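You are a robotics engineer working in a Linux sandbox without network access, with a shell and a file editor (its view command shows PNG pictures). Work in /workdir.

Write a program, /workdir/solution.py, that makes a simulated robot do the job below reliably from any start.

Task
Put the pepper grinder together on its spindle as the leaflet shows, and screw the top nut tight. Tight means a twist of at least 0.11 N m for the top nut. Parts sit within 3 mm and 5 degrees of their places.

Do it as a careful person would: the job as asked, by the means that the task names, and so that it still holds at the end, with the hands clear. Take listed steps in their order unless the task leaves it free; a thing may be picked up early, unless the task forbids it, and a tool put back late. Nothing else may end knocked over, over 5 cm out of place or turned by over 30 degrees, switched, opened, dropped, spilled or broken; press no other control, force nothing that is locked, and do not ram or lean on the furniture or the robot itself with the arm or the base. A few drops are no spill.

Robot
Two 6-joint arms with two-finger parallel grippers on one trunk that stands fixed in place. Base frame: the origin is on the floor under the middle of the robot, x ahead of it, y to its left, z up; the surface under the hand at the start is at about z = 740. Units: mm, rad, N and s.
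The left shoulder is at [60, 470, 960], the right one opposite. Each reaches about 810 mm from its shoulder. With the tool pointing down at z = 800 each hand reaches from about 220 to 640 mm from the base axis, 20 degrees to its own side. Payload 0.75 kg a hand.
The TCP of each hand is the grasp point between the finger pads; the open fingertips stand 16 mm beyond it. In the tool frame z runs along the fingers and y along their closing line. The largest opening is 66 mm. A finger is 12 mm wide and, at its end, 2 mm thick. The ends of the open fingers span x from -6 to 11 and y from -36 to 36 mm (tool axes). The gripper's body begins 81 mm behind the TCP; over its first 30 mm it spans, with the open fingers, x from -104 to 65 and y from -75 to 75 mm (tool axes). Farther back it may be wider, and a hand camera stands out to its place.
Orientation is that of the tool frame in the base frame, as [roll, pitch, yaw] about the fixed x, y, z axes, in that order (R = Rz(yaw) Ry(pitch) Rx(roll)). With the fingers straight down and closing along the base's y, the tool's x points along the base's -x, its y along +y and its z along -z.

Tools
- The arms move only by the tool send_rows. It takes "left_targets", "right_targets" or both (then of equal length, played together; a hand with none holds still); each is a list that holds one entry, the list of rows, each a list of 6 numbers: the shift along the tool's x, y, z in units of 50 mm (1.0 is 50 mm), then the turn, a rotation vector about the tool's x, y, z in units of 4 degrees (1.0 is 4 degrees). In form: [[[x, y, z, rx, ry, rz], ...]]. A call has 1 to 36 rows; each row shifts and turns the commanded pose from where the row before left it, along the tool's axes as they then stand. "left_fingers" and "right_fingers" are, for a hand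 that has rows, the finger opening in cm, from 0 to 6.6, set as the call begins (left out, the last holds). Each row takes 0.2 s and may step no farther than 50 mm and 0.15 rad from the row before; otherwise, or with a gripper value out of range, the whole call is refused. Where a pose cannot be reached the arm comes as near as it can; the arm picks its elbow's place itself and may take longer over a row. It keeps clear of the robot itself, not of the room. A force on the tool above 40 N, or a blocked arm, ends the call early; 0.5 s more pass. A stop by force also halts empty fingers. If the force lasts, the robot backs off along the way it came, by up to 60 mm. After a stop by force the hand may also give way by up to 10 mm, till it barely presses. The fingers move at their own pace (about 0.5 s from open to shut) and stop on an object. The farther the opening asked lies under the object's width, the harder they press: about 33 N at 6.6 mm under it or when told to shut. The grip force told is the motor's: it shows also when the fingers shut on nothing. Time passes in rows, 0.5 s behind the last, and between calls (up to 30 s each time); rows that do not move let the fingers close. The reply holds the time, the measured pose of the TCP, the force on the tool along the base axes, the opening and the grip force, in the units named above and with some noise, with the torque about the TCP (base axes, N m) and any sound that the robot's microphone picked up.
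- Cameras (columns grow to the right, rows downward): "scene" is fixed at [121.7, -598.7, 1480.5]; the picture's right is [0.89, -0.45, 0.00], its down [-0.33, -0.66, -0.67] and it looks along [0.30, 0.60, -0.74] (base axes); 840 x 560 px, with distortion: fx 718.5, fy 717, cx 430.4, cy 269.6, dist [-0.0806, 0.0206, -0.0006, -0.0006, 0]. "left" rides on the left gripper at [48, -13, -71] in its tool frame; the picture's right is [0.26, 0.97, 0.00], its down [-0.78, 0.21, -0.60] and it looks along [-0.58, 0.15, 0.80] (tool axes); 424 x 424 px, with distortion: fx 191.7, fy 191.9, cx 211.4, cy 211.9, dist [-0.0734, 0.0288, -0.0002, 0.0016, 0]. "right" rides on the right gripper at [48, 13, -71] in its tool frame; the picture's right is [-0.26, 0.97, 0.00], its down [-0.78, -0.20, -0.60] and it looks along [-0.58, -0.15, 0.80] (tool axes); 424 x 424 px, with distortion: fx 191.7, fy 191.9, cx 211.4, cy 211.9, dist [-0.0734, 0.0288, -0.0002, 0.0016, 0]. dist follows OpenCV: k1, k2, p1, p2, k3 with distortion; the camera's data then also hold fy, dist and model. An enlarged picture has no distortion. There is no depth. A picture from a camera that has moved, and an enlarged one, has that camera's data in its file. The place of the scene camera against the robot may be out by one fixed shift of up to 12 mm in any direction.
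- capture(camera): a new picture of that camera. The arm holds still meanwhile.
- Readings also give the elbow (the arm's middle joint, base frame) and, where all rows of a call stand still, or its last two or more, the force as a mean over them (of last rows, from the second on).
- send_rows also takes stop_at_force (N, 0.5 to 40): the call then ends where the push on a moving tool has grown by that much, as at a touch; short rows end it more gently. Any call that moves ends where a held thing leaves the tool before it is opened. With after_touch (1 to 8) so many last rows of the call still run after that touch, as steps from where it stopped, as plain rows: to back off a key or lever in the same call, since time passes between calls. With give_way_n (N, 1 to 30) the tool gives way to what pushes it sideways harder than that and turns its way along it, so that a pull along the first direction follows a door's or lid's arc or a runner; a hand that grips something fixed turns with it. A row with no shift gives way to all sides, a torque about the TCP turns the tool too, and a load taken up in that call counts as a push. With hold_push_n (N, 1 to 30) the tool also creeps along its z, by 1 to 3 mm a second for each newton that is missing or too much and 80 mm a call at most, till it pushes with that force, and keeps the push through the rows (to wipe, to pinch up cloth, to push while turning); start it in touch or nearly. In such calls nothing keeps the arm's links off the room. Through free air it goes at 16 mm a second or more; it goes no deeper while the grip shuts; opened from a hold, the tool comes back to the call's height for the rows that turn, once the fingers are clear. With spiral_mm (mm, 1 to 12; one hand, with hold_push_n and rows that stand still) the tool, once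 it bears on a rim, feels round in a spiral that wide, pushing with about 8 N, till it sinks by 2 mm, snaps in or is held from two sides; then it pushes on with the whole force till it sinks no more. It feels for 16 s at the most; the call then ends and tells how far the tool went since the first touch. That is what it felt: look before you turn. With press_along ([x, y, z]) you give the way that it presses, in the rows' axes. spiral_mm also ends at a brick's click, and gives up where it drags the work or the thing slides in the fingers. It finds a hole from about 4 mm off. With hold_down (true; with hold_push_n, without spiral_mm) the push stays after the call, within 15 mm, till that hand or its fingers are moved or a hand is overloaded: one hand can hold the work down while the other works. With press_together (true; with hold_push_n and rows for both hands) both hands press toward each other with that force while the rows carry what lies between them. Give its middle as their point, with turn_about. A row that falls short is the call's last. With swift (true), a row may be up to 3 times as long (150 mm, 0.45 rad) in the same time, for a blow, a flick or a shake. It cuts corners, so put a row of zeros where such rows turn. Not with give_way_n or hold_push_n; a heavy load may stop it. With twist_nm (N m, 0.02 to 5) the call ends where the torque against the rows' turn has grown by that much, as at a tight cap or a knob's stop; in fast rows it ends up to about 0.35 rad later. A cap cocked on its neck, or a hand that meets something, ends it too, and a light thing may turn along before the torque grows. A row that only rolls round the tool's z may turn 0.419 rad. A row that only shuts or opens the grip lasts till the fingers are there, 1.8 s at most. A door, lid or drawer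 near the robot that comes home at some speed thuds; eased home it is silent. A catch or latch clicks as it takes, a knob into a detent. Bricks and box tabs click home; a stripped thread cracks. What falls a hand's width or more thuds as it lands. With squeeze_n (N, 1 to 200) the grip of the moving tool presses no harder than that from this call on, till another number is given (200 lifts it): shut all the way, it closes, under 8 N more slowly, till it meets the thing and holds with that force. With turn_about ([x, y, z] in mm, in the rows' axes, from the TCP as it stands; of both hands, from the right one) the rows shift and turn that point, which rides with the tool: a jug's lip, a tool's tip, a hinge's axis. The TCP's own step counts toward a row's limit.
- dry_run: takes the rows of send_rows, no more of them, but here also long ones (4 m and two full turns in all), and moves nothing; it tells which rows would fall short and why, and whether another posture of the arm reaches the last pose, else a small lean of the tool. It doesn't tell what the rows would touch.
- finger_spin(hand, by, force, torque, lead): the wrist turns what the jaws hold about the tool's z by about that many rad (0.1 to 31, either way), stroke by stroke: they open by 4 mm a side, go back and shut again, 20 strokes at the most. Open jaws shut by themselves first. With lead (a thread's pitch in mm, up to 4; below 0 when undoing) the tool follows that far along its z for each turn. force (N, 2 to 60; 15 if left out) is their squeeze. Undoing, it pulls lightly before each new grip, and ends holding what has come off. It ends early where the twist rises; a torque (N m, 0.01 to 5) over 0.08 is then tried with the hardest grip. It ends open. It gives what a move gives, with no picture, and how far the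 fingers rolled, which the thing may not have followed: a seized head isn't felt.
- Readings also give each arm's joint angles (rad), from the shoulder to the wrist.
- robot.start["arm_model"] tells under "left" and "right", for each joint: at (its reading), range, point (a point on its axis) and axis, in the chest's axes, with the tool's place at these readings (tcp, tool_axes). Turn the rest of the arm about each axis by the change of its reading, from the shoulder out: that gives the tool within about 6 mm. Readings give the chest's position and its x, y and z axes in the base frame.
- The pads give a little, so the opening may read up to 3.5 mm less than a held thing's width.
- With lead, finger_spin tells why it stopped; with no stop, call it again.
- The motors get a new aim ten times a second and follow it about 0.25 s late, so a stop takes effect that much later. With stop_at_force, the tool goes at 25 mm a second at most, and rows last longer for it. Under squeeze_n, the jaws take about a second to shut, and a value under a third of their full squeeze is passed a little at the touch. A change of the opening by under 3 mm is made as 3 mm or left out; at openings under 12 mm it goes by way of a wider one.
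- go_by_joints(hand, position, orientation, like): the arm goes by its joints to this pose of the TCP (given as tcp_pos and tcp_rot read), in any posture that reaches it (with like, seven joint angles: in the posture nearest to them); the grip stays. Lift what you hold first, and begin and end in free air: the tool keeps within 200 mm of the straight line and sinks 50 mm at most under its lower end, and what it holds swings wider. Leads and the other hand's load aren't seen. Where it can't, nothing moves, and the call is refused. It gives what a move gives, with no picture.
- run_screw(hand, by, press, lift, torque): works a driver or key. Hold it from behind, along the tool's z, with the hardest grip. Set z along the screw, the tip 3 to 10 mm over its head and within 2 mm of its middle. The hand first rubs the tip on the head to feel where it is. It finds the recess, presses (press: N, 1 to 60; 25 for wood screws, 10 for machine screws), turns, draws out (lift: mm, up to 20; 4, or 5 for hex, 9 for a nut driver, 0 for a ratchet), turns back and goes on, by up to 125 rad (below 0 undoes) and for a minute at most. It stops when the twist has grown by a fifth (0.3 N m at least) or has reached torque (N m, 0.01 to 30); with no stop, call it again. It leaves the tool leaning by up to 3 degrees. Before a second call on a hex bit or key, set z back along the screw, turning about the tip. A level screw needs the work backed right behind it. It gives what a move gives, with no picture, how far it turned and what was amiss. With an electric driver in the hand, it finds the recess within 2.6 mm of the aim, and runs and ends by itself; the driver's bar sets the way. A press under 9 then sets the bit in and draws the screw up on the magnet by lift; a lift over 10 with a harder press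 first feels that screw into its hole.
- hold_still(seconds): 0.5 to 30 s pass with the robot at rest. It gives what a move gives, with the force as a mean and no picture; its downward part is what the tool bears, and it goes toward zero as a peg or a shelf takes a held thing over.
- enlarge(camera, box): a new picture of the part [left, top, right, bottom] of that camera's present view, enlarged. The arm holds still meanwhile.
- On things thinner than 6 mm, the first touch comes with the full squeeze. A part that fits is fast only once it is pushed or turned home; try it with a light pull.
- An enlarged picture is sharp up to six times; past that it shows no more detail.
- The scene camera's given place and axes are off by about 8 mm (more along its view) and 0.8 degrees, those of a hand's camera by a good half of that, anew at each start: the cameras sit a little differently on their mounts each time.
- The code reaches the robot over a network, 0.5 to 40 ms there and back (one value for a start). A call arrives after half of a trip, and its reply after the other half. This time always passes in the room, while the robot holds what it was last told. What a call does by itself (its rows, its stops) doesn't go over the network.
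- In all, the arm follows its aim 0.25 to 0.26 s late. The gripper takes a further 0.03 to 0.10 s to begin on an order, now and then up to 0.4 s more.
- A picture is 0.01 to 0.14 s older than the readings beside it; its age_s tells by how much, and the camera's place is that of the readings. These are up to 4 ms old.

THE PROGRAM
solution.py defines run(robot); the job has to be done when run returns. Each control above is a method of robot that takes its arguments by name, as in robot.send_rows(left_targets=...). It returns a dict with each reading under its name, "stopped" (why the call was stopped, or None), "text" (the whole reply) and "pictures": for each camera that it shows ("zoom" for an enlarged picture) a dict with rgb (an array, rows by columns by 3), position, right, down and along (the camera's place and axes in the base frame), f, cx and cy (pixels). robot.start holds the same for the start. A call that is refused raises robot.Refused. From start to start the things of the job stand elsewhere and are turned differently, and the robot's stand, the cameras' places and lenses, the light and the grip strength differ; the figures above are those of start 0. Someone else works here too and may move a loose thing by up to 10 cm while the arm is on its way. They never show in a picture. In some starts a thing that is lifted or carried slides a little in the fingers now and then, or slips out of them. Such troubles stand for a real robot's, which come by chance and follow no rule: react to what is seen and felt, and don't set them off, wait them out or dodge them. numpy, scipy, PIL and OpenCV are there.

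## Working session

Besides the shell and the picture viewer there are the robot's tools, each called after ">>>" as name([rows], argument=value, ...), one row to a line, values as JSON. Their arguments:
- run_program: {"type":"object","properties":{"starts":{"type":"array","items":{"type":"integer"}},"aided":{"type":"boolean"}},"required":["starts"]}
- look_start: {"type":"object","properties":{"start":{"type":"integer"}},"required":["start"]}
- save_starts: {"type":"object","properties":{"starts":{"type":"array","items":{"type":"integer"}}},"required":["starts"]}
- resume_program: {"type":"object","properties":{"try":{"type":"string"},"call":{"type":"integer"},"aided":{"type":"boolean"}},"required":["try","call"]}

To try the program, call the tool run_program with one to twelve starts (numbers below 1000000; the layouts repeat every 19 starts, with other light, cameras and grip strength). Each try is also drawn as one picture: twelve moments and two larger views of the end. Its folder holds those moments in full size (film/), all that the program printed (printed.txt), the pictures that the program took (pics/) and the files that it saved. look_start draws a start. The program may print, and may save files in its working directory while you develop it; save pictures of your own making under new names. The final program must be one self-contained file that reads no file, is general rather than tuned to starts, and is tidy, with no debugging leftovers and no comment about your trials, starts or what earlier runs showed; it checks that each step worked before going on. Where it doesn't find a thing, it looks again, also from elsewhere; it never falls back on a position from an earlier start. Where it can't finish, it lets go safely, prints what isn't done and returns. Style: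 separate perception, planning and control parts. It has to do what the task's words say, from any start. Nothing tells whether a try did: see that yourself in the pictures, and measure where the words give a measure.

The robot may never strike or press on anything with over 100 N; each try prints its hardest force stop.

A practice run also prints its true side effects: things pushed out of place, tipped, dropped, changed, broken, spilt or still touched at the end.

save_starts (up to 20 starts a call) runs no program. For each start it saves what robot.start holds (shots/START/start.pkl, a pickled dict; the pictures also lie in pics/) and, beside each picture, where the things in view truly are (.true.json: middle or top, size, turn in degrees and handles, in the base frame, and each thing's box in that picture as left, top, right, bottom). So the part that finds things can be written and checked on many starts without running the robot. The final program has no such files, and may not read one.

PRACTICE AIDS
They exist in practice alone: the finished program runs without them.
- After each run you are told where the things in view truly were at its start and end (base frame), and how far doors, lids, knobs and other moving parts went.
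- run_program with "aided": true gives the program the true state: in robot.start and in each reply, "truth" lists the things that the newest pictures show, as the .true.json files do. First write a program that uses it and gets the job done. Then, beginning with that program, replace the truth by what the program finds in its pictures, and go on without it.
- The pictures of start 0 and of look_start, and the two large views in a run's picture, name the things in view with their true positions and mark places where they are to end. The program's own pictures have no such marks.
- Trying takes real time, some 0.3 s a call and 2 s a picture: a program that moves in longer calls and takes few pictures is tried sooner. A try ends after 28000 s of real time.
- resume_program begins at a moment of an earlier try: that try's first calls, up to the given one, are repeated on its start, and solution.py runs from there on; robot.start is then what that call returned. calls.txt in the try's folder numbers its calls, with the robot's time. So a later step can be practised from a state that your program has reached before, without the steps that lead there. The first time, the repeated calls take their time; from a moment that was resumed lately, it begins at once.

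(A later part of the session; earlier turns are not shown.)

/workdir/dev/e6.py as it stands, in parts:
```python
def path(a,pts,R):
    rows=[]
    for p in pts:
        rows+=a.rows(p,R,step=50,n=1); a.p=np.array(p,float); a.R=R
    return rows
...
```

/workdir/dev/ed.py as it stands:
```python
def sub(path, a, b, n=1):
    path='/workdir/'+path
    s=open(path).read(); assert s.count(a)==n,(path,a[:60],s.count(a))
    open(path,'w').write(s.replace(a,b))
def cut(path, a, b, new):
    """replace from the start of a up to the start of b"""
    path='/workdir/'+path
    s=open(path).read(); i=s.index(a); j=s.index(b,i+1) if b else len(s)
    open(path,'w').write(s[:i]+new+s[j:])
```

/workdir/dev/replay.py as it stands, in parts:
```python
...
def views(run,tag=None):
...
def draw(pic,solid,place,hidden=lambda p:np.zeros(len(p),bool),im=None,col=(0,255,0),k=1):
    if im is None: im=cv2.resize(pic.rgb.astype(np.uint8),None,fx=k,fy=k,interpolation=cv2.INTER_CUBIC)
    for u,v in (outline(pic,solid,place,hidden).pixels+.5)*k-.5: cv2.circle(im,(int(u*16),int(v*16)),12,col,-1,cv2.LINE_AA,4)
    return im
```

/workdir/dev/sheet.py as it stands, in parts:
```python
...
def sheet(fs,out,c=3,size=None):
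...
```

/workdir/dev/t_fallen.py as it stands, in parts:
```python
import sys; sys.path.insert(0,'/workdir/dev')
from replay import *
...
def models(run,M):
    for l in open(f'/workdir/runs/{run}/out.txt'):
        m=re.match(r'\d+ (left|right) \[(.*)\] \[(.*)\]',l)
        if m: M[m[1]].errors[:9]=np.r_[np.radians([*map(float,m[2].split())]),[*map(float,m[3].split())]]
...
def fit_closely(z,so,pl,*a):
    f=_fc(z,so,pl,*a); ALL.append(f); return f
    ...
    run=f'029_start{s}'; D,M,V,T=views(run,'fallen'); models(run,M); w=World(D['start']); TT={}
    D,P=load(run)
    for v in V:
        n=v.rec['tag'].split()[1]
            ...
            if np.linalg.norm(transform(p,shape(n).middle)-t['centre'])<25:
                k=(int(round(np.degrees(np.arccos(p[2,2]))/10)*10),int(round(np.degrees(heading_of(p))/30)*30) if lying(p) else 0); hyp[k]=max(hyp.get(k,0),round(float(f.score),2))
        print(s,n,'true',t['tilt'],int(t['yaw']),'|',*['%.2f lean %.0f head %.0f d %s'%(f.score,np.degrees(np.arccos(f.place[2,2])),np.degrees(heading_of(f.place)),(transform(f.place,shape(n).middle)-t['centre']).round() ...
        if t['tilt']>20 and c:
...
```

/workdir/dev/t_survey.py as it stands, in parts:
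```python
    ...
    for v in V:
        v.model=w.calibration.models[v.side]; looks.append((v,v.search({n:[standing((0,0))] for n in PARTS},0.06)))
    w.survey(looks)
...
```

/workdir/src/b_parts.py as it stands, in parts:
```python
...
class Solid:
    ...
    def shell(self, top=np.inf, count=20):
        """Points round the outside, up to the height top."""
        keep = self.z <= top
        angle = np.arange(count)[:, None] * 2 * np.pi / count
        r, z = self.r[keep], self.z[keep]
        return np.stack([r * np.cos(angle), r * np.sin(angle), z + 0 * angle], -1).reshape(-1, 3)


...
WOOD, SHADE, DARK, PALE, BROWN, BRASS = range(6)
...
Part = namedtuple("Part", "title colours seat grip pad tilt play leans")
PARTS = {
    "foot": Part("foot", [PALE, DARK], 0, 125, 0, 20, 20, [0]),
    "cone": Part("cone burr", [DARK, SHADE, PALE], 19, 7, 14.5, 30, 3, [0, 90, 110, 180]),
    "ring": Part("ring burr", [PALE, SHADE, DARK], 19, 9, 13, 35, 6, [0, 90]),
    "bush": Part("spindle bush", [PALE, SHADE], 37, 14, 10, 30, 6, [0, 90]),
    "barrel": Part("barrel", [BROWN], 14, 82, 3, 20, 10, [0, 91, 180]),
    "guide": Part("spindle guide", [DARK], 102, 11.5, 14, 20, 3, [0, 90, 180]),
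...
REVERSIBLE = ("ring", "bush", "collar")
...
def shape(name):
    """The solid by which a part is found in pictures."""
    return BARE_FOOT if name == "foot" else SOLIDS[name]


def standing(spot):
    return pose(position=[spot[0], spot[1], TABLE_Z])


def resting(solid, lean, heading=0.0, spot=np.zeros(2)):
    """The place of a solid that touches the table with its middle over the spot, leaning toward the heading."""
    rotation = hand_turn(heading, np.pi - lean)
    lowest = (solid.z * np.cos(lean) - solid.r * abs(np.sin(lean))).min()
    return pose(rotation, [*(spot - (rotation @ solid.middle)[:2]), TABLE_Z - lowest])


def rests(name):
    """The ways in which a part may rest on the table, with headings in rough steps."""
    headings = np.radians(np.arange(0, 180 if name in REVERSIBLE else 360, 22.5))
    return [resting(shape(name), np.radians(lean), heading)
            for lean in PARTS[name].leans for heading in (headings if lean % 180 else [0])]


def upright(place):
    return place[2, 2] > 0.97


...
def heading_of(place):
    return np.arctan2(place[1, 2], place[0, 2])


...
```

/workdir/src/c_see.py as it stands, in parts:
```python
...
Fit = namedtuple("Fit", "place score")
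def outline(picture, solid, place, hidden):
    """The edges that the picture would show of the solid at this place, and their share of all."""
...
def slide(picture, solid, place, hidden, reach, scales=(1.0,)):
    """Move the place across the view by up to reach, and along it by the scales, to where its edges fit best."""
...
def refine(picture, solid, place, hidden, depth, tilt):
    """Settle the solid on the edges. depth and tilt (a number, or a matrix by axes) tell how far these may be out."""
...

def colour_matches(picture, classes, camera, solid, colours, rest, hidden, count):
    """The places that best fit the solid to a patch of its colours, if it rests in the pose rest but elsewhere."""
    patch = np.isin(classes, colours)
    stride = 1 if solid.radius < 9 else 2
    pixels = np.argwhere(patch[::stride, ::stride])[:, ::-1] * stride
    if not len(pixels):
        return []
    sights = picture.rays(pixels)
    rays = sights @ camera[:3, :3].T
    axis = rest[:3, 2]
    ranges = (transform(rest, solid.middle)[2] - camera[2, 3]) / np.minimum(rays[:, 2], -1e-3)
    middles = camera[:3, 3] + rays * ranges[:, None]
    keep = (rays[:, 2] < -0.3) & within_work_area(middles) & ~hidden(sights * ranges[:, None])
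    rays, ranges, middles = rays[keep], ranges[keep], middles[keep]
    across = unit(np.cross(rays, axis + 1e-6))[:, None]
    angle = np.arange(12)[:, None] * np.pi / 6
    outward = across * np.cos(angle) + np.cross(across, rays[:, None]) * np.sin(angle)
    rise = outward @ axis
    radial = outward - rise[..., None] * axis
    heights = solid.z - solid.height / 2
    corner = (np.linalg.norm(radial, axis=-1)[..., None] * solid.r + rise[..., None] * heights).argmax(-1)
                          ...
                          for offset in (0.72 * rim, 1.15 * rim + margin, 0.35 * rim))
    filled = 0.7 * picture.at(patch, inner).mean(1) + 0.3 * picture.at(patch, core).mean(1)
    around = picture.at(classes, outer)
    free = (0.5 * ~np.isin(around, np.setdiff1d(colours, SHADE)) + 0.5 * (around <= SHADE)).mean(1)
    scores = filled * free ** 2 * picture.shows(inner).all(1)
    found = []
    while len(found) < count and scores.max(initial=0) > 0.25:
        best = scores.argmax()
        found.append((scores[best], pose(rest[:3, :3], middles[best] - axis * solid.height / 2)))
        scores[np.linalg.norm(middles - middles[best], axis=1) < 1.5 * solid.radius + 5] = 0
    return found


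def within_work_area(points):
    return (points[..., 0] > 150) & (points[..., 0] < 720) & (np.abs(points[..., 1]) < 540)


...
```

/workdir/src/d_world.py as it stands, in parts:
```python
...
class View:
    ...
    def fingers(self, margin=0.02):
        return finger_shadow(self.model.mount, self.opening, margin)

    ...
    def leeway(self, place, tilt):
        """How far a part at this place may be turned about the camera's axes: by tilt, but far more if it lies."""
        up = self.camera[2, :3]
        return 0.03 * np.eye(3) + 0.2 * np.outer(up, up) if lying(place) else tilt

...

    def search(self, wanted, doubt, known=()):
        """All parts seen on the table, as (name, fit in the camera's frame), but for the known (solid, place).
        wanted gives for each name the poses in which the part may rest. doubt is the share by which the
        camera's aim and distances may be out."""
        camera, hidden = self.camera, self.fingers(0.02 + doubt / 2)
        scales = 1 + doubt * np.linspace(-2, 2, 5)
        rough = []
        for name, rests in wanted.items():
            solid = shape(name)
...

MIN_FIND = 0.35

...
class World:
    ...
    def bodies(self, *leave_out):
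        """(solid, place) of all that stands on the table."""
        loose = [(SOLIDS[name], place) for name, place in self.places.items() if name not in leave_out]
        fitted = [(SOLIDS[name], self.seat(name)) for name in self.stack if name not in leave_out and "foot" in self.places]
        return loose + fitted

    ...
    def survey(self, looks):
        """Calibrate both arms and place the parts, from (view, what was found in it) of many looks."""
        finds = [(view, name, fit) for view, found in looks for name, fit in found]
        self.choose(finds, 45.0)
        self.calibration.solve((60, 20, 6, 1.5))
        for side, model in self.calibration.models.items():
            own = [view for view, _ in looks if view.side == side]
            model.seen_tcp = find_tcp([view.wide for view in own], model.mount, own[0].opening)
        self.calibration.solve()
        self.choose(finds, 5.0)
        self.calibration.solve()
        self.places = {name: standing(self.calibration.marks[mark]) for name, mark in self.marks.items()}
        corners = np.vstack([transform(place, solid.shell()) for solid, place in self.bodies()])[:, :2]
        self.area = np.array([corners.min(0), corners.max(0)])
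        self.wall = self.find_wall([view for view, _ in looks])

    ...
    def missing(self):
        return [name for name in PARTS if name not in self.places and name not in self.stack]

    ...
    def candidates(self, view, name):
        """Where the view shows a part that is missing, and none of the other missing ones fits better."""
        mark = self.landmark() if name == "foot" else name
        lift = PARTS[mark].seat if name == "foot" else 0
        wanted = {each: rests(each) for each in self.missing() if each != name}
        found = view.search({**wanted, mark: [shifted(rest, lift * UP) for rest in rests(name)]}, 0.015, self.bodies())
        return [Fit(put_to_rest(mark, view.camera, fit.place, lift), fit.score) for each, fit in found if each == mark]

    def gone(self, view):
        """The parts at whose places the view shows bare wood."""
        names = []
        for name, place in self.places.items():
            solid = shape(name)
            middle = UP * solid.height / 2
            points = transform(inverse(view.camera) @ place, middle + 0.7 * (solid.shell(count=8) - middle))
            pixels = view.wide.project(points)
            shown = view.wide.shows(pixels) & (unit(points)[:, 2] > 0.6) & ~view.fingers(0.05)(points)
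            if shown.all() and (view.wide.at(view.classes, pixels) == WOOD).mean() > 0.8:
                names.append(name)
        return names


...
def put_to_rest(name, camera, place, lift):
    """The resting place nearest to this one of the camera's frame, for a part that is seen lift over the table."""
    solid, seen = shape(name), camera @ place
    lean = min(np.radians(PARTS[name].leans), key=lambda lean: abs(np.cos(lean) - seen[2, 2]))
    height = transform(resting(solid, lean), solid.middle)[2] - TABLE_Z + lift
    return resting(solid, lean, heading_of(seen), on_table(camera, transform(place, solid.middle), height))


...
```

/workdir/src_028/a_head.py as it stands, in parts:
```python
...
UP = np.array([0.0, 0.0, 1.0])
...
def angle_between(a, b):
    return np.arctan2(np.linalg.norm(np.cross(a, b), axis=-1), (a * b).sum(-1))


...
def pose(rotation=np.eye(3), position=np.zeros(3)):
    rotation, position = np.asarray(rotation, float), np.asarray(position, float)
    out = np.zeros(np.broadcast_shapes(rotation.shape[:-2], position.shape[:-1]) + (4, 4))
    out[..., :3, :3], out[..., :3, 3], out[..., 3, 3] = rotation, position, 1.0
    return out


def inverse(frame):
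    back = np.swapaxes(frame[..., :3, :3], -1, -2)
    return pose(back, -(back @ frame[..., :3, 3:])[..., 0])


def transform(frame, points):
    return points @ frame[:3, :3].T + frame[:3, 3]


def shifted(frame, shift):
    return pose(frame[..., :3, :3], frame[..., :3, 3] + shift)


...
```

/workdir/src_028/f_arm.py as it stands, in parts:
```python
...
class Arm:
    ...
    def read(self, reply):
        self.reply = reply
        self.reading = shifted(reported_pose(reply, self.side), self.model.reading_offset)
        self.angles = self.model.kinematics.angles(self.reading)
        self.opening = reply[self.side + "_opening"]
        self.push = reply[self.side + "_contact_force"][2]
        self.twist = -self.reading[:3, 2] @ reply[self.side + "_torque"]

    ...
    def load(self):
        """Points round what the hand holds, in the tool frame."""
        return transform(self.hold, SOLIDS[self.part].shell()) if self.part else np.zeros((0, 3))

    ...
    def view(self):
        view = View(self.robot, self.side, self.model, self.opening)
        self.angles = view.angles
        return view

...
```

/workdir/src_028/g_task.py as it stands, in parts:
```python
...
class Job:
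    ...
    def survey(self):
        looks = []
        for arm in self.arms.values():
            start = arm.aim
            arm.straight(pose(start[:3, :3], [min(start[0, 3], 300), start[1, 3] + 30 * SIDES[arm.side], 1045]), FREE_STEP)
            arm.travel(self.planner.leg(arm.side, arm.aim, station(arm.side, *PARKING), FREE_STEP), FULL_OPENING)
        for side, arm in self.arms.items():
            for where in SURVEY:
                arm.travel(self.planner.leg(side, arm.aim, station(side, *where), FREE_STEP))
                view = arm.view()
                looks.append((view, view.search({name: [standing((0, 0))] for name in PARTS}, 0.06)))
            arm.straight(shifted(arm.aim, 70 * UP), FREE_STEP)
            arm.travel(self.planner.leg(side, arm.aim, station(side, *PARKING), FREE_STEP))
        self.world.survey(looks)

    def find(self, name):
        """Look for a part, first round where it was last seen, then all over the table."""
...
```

View /workdir/view/b.png

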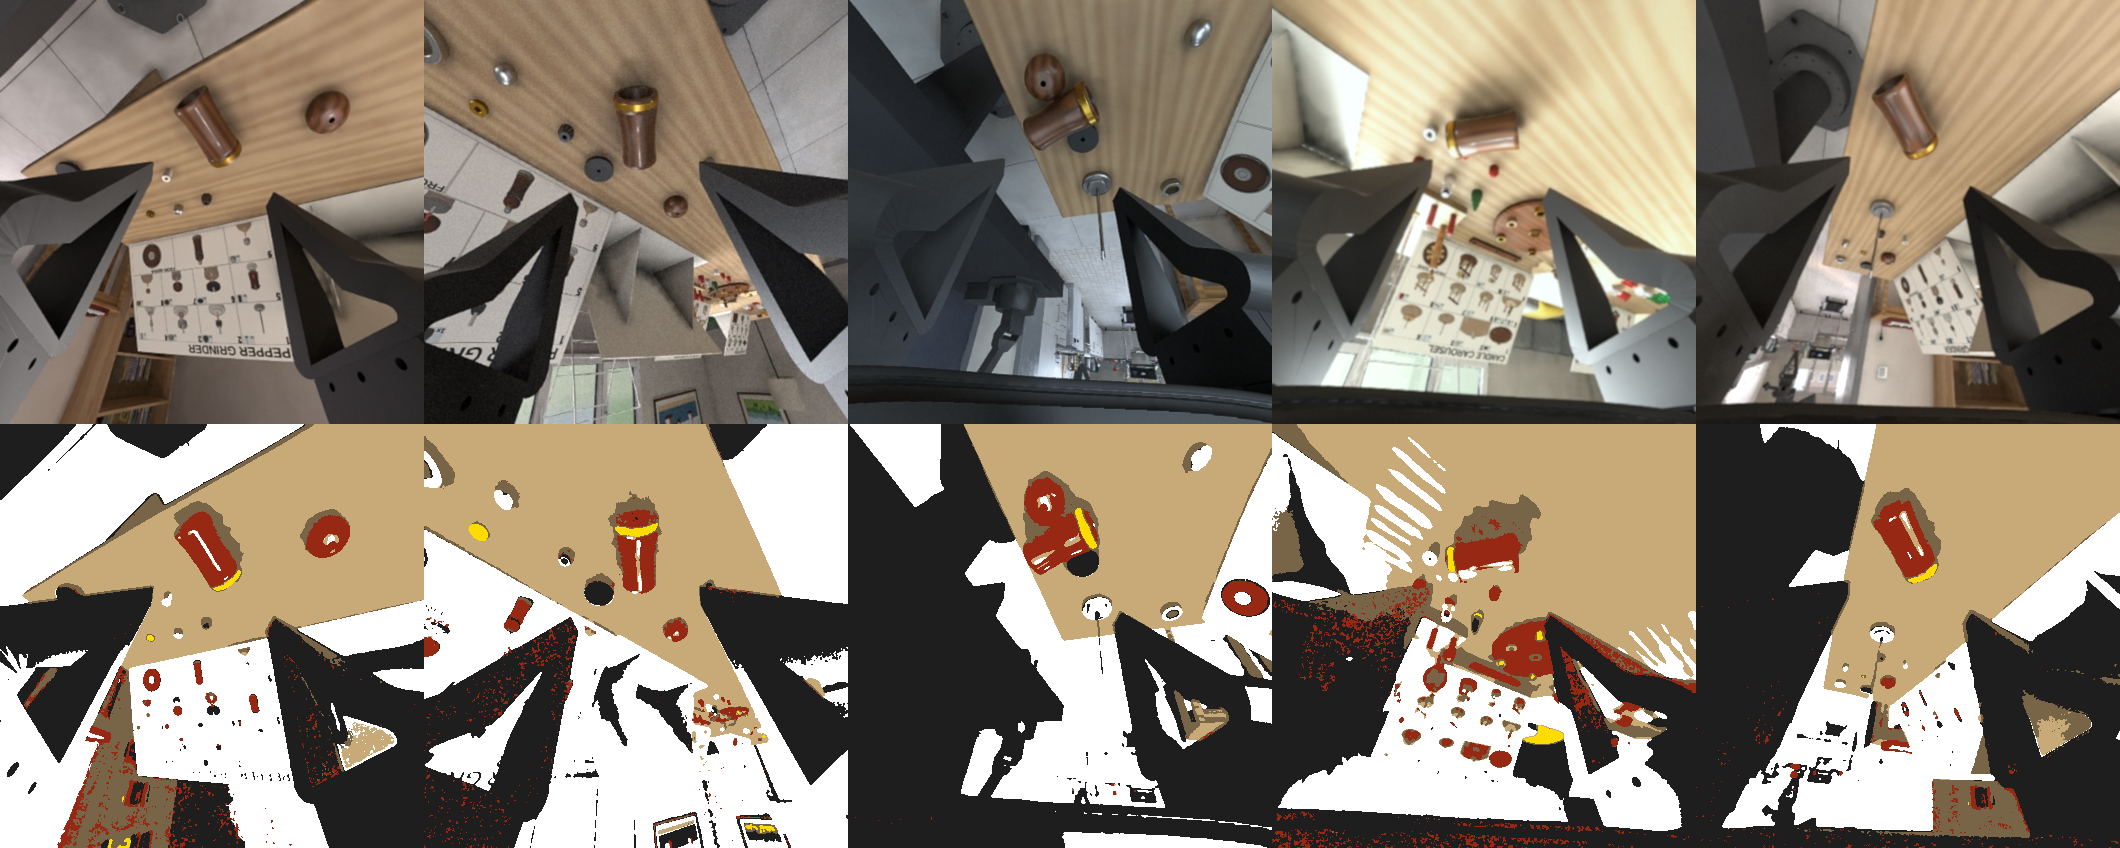

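```bash
cd /workdir && cat > /tmp/e2.py <<'E'
import sys; sys.path.insert(0,'/workdir/dev')
from ed import *
B='src/b_parts.py'; D='src/d_world.py'; C='src/c_see.py'; G='src/g_task.py'
cut(B,'def rests(name)','def upright(','''def rests(name, lean):
    """The ways in which a part may rest on the table with this lean in degrees, with its heading in rough steps."""
    solid = shape(name)
    step = 5 / np.hypot(solid.radius, solid.height / 2) if lean % 180 else 2 * np.pi
    headings = np.arange(0, np.pi if name in REVERSIBLE else 2 * np.pi, step)
    return [resting(solid, np.radians(lean), heading) for heading in headings]


''')
sub(B,'Part("barrel", [BROWN]','Part("barrel", [BROWN, BRASS]')
cut(D,'    def search(self','MIN_FIND = ','''    def search(self, wanted, doubt, where, known=()):
        """The parts that are seen on the table, as Finds, but for the known (solid, place).

        wanted lists (name, poses in which it may rest). doubt is the share by which the camera's aim and
        distances may be out. where is a test for the spots that count.
        """
        hidden, finds = self.fingers(0.02 + doubt / 2), []
        for name, poses in wanted:
            solid = shape(name)
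            for colour, place in self.rough_fits(name, poses, doubt, where, known):
                zoom, depth = self.zoom(transform(place, solid.shell())), doubt * np.linalg.norm(place[:3, 3])
                fit = fit_closely(zoom, solid, place, hidden, depth / 2, self.leeway(self.camera @ place, doubt / 2), 3)
                evidence = (fit.score - CHANCE_SCORE) * outline(zoom, solid, fit.place, hidden).weights.sum()
                finds.append(Find(name, fit.place, fit.score * np.sqrt(colour), evidence))
        self.zooms, self.wide.fields = [], {}
        finds = thin_out(finds, lambda find: find.evidence, lambda a, b: a.name == b.name and overlap(a, b))
        return thin_out([find for find in finds if find.score > MIN_FIND], lambda find: find.score, overlap)

    def rough_fits(self, name, poses, doubt, where, known):
        """The likeliest places of a part in the whole picture, each with how well the colours agree."""
        solid, camera, hidden = shape(name), self.camera, self.fingers(0.02 + doubt / 2)

        def apart(place, other, spot):
            return np.linalg.norm((transform(place, solid.middle) - transform(spot, other.middle))[:2]) > other.radius

        def alike(a, b):
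            return not apart(a.place, solid, b.place) and a.place[:3, 2] @ b.place[:3, 2] > 0.93

        matches = [match for rest in poses for match in colour_matches(
            self.wide, self.classes, camera, solid, PARTS[name].colours, rest, hidden, where, 4 + len(known))
            if all(apart(match.place, *body) for body in known)]
        fits = []
        for place, colour in thin_out(matches, lambda match: match.score, alike)[:min(4 + len(poses), 16)]:
            start = slide(self.wide, solid, inverse(camera) @ place, hidden, 3 + 0.3 * solid.radius,
                          1 + doubt * np.linspace(-2, 2, 5))
            fit = refine(self.wide, solid, start, hidden, doubt * np.linalg.norm(start[:3, 3]), self.leeway(place, doubt))
            fits.append((colour * fit.score, colour, fit.place))
        return [fit[1:] for fit in sorted(fits, key=lambda fit: -fit[0])[:5] if fit[0] > 0.36]


def thin_out(entries, merit, clash):
    """The entries, the best first, without those that clash with a better one."""
    kept = []
    for entry in sorted(entries, key=merit, reverse=True):
        if not any(clash(entry, other) for other in kept):
            kept.append(entry)
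    return kept


def overlap(*finds):
    """Whether two finds lie in line with each other from the camera."""
    middles = [transform(find.place, shape(find.name).middle) for find in finds]
    sizes = [shape(find.name).radius / np.linalg.norm(find.place[:3, 3]) for find in finds]
    return angle_between(*middles) < 0.8 * max(sizes)


# A part seen in a picture. place is in the camera's frame; evidence grows with the length of edge that it explains.
Find = namedtuple("Find", "name place score evidence")
CHANCE_SCORE = 0.3
''')
sub(C,'rest, hidden, count):','rest, hidden, where, count):')
sub(C,'within_work_area(middles) &','where(middles) &')
sub(C,'found.append((scores[best], pose(rest[:3, :3], middles[best] - axis * solid.height / 2)))','found.append(Fit(pose(rest[:3, :3], middles[best] - axis * solid.height / 2), scores[best]))')
sub(D,'''        finds = [(view, name, fit) for view, found in looks for name, fit in found]
''','''        finds = [(view, find.name, find) for view, found in looks for find in found]
''')
cut(D,'''        wanted = {each: rests(each)''','''    def gone(self''','''        wanted = [(each, rests(each, lean)) for each in self.missing() if each != name for lean in PARTS[each].leans]
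        wanted += [(mark, [shifted(rest, lift * UP) for rest in rests(name, lean)]) for lean in PARTS[name].leans]
        finds = view.search(wanted, 0.015, self.within_reach, self.bodies())
        return [Fit(put_to_rest(mark, view.camera, find.place, lift), find.score) for find in finds if find.name == mark]

    def within_reach(self, points):
        """Which points lie where a part may have been put or have rolled to."""
        return (points[:, 0] > self.area[0, 0] - 80) & (points[:, 0] < self.wall + 30) & (np.abs(points[:, 1]) < 700)

''')
sub(G,'view.search({name: [standing((0, 0))] for name in PARTS}, 0.06)','view.search([(name, rests(name, 0)) for name in PARTS], 0.06, within_work_area)')
sub('dev/t_survey.py','v.search({n:[standing((0,0))] for n in PARTS},0.06)','v.search([(n,rests(n,0)) for n in PARTS],0.06,within_work_area)')
sub('dev/t_fallen.py',"    D,P=load(run)\n","    D,P=load(run); w.wall=float(re.search(r'wall (\\S+)',open(f'/workdir/runs/{run}/out.txt').read())[1]); w.area=np.array([[min(t[0] for t in T.values())-15,0],[0,0]])\n")
sub('dev/t_fallen.py',"np.degrees(np.arccos(f.place[2,2]))","np.degrees(np.arccos(np.clip(f.place[2,2],-1,1)))")
sub('dev/t_fallen.py',"hyp[k]=max(hyp.get(k,0),round(float(f.score),2))","hyp[k]=max(hyp.get(k,(-99,0)),(round((f.score-.3)*outline(v.zs[0],shape(n),f.place,v.fingers()).weights.sum()),round(float(f.score),2)))")
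sub('dev/t_fallen.py',"key=lambda x:-x[1])[:4]","key=lambda x:-x[1][0])[:3]")
E
python3 /tmp/e2.py; (python3 dev/t_fallen.py all 6 10 12 > /tmp/a.txt 2>&1 &  python3 dev/t_fallen.py all 13 15 8 > /tmp/b.txt 2>&1; wait); cat /tmp/a.txt /tmp/b.txt | grep -v -E "collar true|ring true" | cut -c1-250
```

```text
6 barrel true 90 97 | 0.63 lean 91 head -174 d [ 5. -0.  1.] | n 2 [((90, -180), (89, 0.63)), ((90, 0), (24, 0.39))] 2s
6 barrel true 90 97 | 0.60 lean 91 head -174 d [ 4. -2.  1.] | n 2 [((90, -180), (70, 0.62)), ((90, 30), (-10, 0.25))] 2s
6 head true 0 -163 | 0.76 lean 0 head -0 d [ 7. -1.  0.] 0.51 lean 92 head -169 d [ -50. -187.   10.] | n 7 [((0, 0), (43, 0.78)), ((180, 0), (21, 0.54)), ((90, 120), (-2, 0.28))] 2s
6 head true 0 -163 | 0.80 lean 0 head 0 d [ 7. -3.  0.] | n 7 [((0, 0), (46, 0.82)), ((180, 0), (21, 0.53)), ((90, -60), (1, 0.31))] 2s
6 guide true 0 -156 | 0.82 lean 0 head 0 d [ 3. -1.  0.] | n 2 [((0, 0), (58, 0.85)), ((180, 0), (43, 0.52))] 1s
6 guide true 0 -156 | 0.60 lean 0 head -0 d [3. 2. 0.] | n 1 [((0, 0), (58, 0.85))] 1s
6 cone true 0 91 | 0.85 lean 0 head -0 d [ 5. -2.  0.] 0.58 lean 0 head -0 d [-69. -51.   0.] | n 13 [((0, 0), (74, 0.85)), ((180, 0), (16, 0.41)), ((90, 60), (8, 0.36))] 3s
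6 cone true 0 91 | 0.85 lean 0 head 0 d [ 4. -3.  0.] 0.54 lean 0 head -0 d [-71. -54.   0.] | n 13 [((0, 0), (75, 0.85)), ((180, 0), (22, 0.45)), ((110, -90), (15, 0.4))] 4s
6 bush true 0 57 | 0.70 lean 0 head 0 d [ 5. -2.  0.] 0.66 lean 90 head 21 d [  75. -308.   -4.] 0.60 lean 90 head 8 d [  29. -199.   -4.] 0.55 lean 90 head 14 d [  97. -376.   -4.] 0.51 lean 90 head 9 d [  85. -341.   -4.] 0.47 lean 90 head 21 d [ 1
6 bush true 0 57 | 0.66 lean 0 head -0 d [ 4. -0.  0.] 0.52 lean 0 head 0 d [214. 666.   0.] 0.48 lean 90 head -0 d [-76.  81.  -4.] 0.46 lean 90 head 29 d [ 93. -43.  -4.] 0.43 lean 90 head 3 d [209.  91.  -4.] 0.42 lean 90 head -14 d [-28.  83.  -4
10 barrel true 90 51 | 0.60 lean 91 head 141 d [-6. -0.  1.] | n 1 [((90, 150), (88, 0.6))] 2s
10 barrel true 90 51 | 0.60 lean 91 head 141 d [-7.  3.  1.] | n 2 [((90, 150), (86, 0.6)), ((90, -30), (10, 0.34))] 2s
10 head true 0 -129 | 0.75 lean 0 head 0 d [2. 2. 0.] | n 7 [((0, 0), (46, 0.8)), ((180, 0), (26, 0.59)), ((90, -150), (1, 0.31))] 1s
10 head true 0 -129 | 0.73 lean 0 head 0 d [1. 3. 0.] | n 7 [((0, 0), (42, 0.75)), ((180, 0), (22, 0.55)), ((90, 150), (0, 0.3))] 2s
10 guide true 0 121 | 0.91 lean 0 head 0 d [3. 2. 0.] | n 2 [((0, 0), (64, 0.91)), ((180, 0), (49, 0.55))] 1s
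10 guide true 0 121 | 0.92 lean 0 head 0 d [2. 2. 0.] | n 2 [((0, 0), (65, 0.92)), ((180, 0), (48, 0.54))] 1s
10 cone true 0 -91 | 0.81 lean 0 head -0 d [-3.  2.  0.] 0.64 lean 90 head -161 d [  88. -401.    2.] 0.54 lean 90 head -102 d [56. 83.  2.] | n 12 [((0, 0), (69, 0.81)), ((180, 0), (26, 0.47)), ((90, -150), (4, 0.33))] 4s
10 cone true 0 -91 | 0.82 lean 0 head 0 d [-1. -1.  0.] 0.48 lean 180 head 112 d [181. 560.   0.] | n 13 [((0, 0), (70, 0.82)), ((180, 0), (26, 0.48)), ((110, 0), (9, 0.36))] 3s
10 bush true 90 51 | 0.72 lean 90 head 142 d [-3.  2.  0.] | n 4 [((90, 150), (107, 0.72)), ((90, 120), (-6, 0.28)), ((0, 0), (-16, 0.23))] 2s
10 bush true 90 51 | 0.64 lean 90 head 141 d [-3.  5.  0.] 0.54 lean 90 head 155 d [-145. -261.    0.] 0.46 lean 90 head 99 d [ 131. -489.    0.] | n 3 [((90, 150), (87, 0.64))] 3s
10 nut true 180 -169 | 0.70 lean 90 head 159 d [156. 163.   0.] 0.57 lean 180 head -13 d [3. 0. 0.] 0.49 lean 180 head 61 d [244. 641.   0.] | n 9 [((180, 0), (53, 0.58)), ((90, -150), (24, 0.51)), ((0, 0), (23, 0.56))] 2s
10 nut true 180 -169 | 0.65 lean 90 head 42 d [-49. -68.   0.] 0.60 lean 90 head -128 d [-55. -60.   0.] 0.56 lean 180 head -68 d [1. 0. 0.] 0.45 lean 90 head -128 d [-54. -89.   0.] 0.41 lean 180 head 29 d [ 83. 152.   0.] | n 10 [((180, 0), (55, 0.
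12 barrel true 90 -133 | 0.45 lean 91 head 136 d [ 4. -3.  2.] | n 1 [((90, 150), (58, 0.5))] 2s
12 barrel true 90 -133 | | n 0 [] 2s
12 head true 0 -10 | 0.76 lean 0 head -0 d [-5. -6.  0.] | n 7 [((0, 0), (47, 0.8)), ((180, 0), (27, 0.6)), ((90, -150), (5, 0.35))] 2s
12 head true 0 -10 | 0.72 lean 0 head -0 d [-6. -6.  0.] | n 7 [((0, 0), (40, 0.73)), ((180, 0), (21, 0.55)), ((90, -120), (-1, 0.29))] 1s
12 guide true 0 -62 | 0.90 lean 0 head -0 d [-9. -7.  0.] | n 2 [((0, 0), (63, 0.9)), ((180, 0), (43, 0.52))] 2s
12 guide true 0 -62 | 0.89 lean 0 head -0 d [-10.  -5.   0.] | n 2 [((0, 0), (62, 0.89)), ((180, 0), (45, 0.53))] 1s
12 cone true 0 45 | 0.81 lean 0 head -0 d [-9. -5.  0.] | n 12 [((0, 0), (69, 0.81)), ((180, 0), (18, 0.42)), ((110, -120), (11, 0.38))] 3s
12 cone true 0 45 | 0.72 lean 0 head -0 d [-10.  -4.   0.] 0.60 lean 90 head 130 d [ 34. 168.   2.] 0.37 lean 180 head 113 d [ 226. -281.    0.] | n 15 [((0, 0), (58, 0.72)), ((180, 0), (13, 0.39)), ((90, 0), (-1, 0.29))] 2s
12 bush true 90 -11 | 0.59 lean 90 head 151 d [164. 505.   0.] 0.55 lean 0 head -0 d [180. 518.   5.] 0.53 lean 90 head 100 d [  16. -111.    0.] 0.43 lean 0 head 0 d [174. 480.   5.] 0.37 lean 90 head 74 d [-5. -4.  0.] | n 9 [((90, 60), (16, 0.37))
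12 bush true 90 -11 | 0.58 lean 90 head 21 d [  32. -403.    0.] 0.54 lean 90 head 63 d [  15. -106.    0.] 0.45 lean 0 head 0 d [ -30. -276.    5.] | n 8 [((90, 90), (-24, 0.2)), ((0, 0), (-39, 0.13)), ((90, 0), (-39, 0.13))] 1s
12 nut true 0 137 | 0.78 lean 0 head -0 d [-7. -6.  0.] 0.51 lean 0 head -0 d [-29. 105.   0.] | n 8 [((0, 0), (41, 0.78)), ((90, -150), (6, 0.35)), ((90, -90), (4, 0.34))] 1s
12 nut true 0 137 | 0.80 lean 0 head -0 d [-6. -5.  0.] 0.56 lean 180 head -128 d [ 71. -16.   0.] 0.56 lean 90 head -109 d [-26.  99.   0.] | n 9 [((0, 0), (43, 0.8)), ((90, -90), (8, 0.37)), ((180, 0), (6, 0.33))] 1s
13 barrel true 90 140 | | n 2 [((90, -120), (3, 0.31)), ((90, 60), (0, 0.3))] 2s
13 barrel true 90 140 | 0.62 lean 91 head 49 d [ 4. -1.  1.] | n 2 [((90, 60), (94, 0.62)), ((90, -120), (29, 0.4))] 2s
13 head true 90 -138 | 0.65 lean 92 head -47 d [3. 1. 1.] | n 7 [((90, -60), (35, 0.65)), ((90, 120), (8, 0.38)), ((90, 150), (1, 0.31))] 1s
13 head true 90 -138 | 0.72 lean 92 head -47 d [1. 0. 1.] | n 6 [((90, -60), (45, 0.72)), ((90, 120), (-1, 0.29)), ((90, 150), (-2, 0.28))] 2s
13 guide true 0 6 | 0.90 lean 0 head -0 d [5. 0. 0.] | n 3 [((0, 0), (63, 0.9)), ((180, 0), (55, 0.58))] 1s
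13 cone true 0 -48 | 0.83 lean 0 head -0 d [ 4. -0.  0.] | n 12 [((0, 0), (74, 0.85)), ((180, 0), (22, 0.45)), ((110, -120), (12, 0.38))] 3s
13 cone true 0 -48 | 0.83 lean 0 head 0 d [ 4. -2.  0.] | n 12 [((0, 0), (72, 0.83)), ((180, 0), (25, 0.47)), ((90, 60), (11, 0.38))] 3s
13 bush true 0 85 | 0.78 lean 0 head -0 d [4. 0. 0.] 0.77 lean 90 head 16 d [ 157. -584.   -4.] 0.71 lean 90 head 24 d [ 131. -506.   -4.] 0.54 lean 90 head 32 d [  30. -129.   -4.] | n 6 [((0, 0), (120, 0.81))] 2s
13 bush true 0 85 | 0.73 lean 0 head -0 d [ 1. -0.  0.] 0.54 lean 90 head 133 d [ 43. 143.  -4.] 0.54 lean 90 head 68 d [  46. -106.   -4.] 0.49 lean 90 head 58 d [   1. -151.   -4.] 0.48 lean 0 head 0 d [ 114. -207.    0.] 0.45 lean 0 head 0 d [  28
13 nut true 0 -47 | 0.64 lean 0 head 0 d [5. 1. 0.] 0.43 lean 0 head 0 d [-99. 307.   0.] | n 8 [((0, 0), (32, 0.66)), ((180, 0), (15, 0.38)), ((90, -150), (13, 0.41))] 3s
13 nut true 0 -47 | 0.58 lean 0 head -0 d [ 5. -1.  0.] | n 7 [((0, 0), (25, 0.58)), ((90, 180), (13, 0.41)), ((180, 0), (11, 0.35))] 2s
15 barrel true 90 -75 | 0.59 lean 91 head -163 d [2. 2. 2.] | n 2 [((90, -150), (81, 0.59)), ((90, 30), (1, 0.3))] 2s
15 barrel true 90 -75 | | n 1 [((90, 30), (-16, 0.24))] 2s
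15 guide true 180 -110 | 0.67 lean 180 head -35 d [1. 8. 0.] | n 3 [((180, 0), (72, 0.67)), ((0, 0), (58, 0.85))] 2s
15 guide true 180 -110 | 0.65 lean 180 head -29 d [5. 6. 0.] | n 3 [((180, 0), (69, 0.65)), ((0, 0), (58, 0.85)), ((90, 0), (-8, 0.25))] 1s
15 cone true 0 -132 | 0.81 lean 90 head 37 d [ 270. -375.    2.] 0.79 lean 0 head 0 d [-1.  3.  0.] 0.73 lean 110 head 68 d [189. -80.   1.] | n 13 [((0, 0), (66, 0.79)), ((180, 0), (17, 0.41)), ((110, 120), (9, 0.36))] 3s
15 cone true 0 -132 | 0.82 lean 0 head 0 d [1. 6. 0.] 0.71 lean 110 head -180 d [ -49. -159.    1.] 0.57 lean 0 head 0 d [145. 118.   0.] 0.55 lean 180 head 40 d [190. -81.   0.] | n 14 [((0, 0), (71, 0.82)), ((180, 0), (24, 0.46)), ((110, 0), (18, 0
15 bush true 90 -121 | 0.76 lean 90 head 150 d [0. 4. 0.] 0.40 lean 90 head 11 d [ 32. -59.   0.] | n 4 [((90, 150), (138, 0.83)), ((90, 60), (-19, 0.22)), ((90, 90), (-33, 0.16))] 3s
15 bush true 90 -121 | | n 1 [((90, 150), (-5, 0.28))] 2s
8 barrel true 90 72 | | n 1 [((90, 150), (-11, 0.26))] 2s
8 barrel true 90 72 | 0.53 lean 91 head 163 d [-4.  3.  1.] | n 2 [((90, 150), (65, 0.59)), ((90, -30), (-2, 0.29))] 2s
8 head true 0 3 | 0.75 lean 0 head 0 d [-3.  2.  0.] | n 7 [((0, 0), (43, 0.78)), ((180, 0), (25, 0.58)), ((90, -30), (1, 0.31))] 2s
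8 head true 0 3 | 0.75 lean 0 head 0 d [-3.  3.  0.] | n 7 [((0, 0), (44, 0.79)), ((180, 0), (25, 0.58)), ((90, -150), (2, 0.32))] 2s
```

```bash
cd /workdir && cat > dev/t_b.py <<'E'
import sys; sys.path.insert(0,'/workdir/dev')
from t_fallen import *
ims=[]
for s,n,k in ((13,'barrel',0),(15,'barrel',1),(8,'barrel',0),(12,'bush',0),(12,'bush',1),(15,'bush',1)):
    run=f'029_start{s}'; D,M,V,T=views(run,'fallen '+n); models(run,M); v=V[k]; D,P=load(run); TT={}
    for p in P:
        if p['i']<=v.rec['i']: TT.update(p['truth'])
    t=TT[n]; so=shape(n); hid=v.fingers(); where=lambda p:np.linalg.norm(p[:,:2]-t['centre'][:2],axis=1)<30
    m=sorted([m for r in rests(n,PARTS[n].leans[1]) for m in colour_matches(v.wide,v.classes,v.camera,so,PARTS[n].colours,r,hid,where,1)],key=lambda m:-m.score)
    print(s,n,t['yaw']+90,[(round(np.degrees(heading_of(x.place))),round(x.score,2)) for x in m[:10]])
    R=v.rough_fits(n,rests(n,PARTS[n].leans[1]),0.015,where,[]); print('   ',[(round(c,2),round(np.degrees(heading_of(v.camera@p)))) for c,p in R])
    z=v.zs[0]; im=draw(z,so,inverse(v.camera)@m[0].place,col=(0,0,255))
    if R: draw(z,so,R[0][1],im=im)
    ims.append(im)
sheet(ims,'view/b.png',3,600)
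E
python3 dev/t_b.py
```

```text
13 barrel 230.0 [(42, np.float64(0.95)), (-135, np.float64(0.94)), (-130, np.float64(0.94)), (47, np.float64(0.92)), (52, np.float64(0.92)), (-140, np.float64(0.92)), (58, np.float64(0.89)), (-125, np.float64(0.89)), (-119, np.float64(0.89)), (-151, np.float64(0.88))]
    [(np.float64(0.94), -133), (np.float64(0.95), 45)]
15 barrel 15.0 [(26, np.float64(0.94)), (-72, np.float64(0.92)), (10, np.float64(0.9)), (-67, np.float64(0.9)), (16, np.float64(0.87)), (115, np.float64(0.86)), (-172, np.float64(0.86)), (-104, np.float64(0.86)), (105, np.float64(0.84)), (110, np.float64(0.84))]
    [(np.float64(0.94), 21)]
8 barrel 162.0 [(152, np.float64(1.0)), (157, np.float64(1.0)), (162, np.float64(1.0)), (167, np.float64(1.0)), (173, np.float64(1.0)), (-25, np.float64(1.0)), (-20, np.float64(1.0)), (-15, np.float64(1.0)), (-9, np.float64(1.0)), (0, np.float64(0.88))]
    [(np.float64(1.0), 154)]
12 bush 79.0 [(0, np.float64(1.0)), (20, np.float64(1.0)), (40, np.float64(1.0)), (61, np.float64(1.0)), (81, np.float64(1.0)), (101, np.float64(1.0)), (142, np.float64(1.0)), (162, np.float64(1.0)), (121, np.float64(0.94))]
    [(np.float64(1.0), 68), (np.float64(1.0), -2)]
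12 bush 79.0 [(0, np.float64(1.0)), (20, np.float64(1.0)), (40, np.float64(1.0)), (61, np.float64(1.0)), (81, np.float64(1.0)), (101, np.float64(1.0)), (121, np.float64(1.0)), (142, np.float64(1.0)), (162, np.float64(1.0))]
    [(np.float64(1.0), 95), (np.float64(1.0), -3), (np.float64(1.0), 128), (np.float64(1.0), 37), (np.float64(1.0), 163)]
15 bush -31.0 [(81, np.float64(1.0)), (101, np.float64(1.0)), (121, np.float64(1.0)), (61, np.float64(0.88)), (40, np.float64(0.86)), (142, np.float64(0.77)), (162, np.float64(0.75)), (0, np.float64(0.7)), (20, np.float64(0.69))]
    [(np.float64(1.0), 134)]
```

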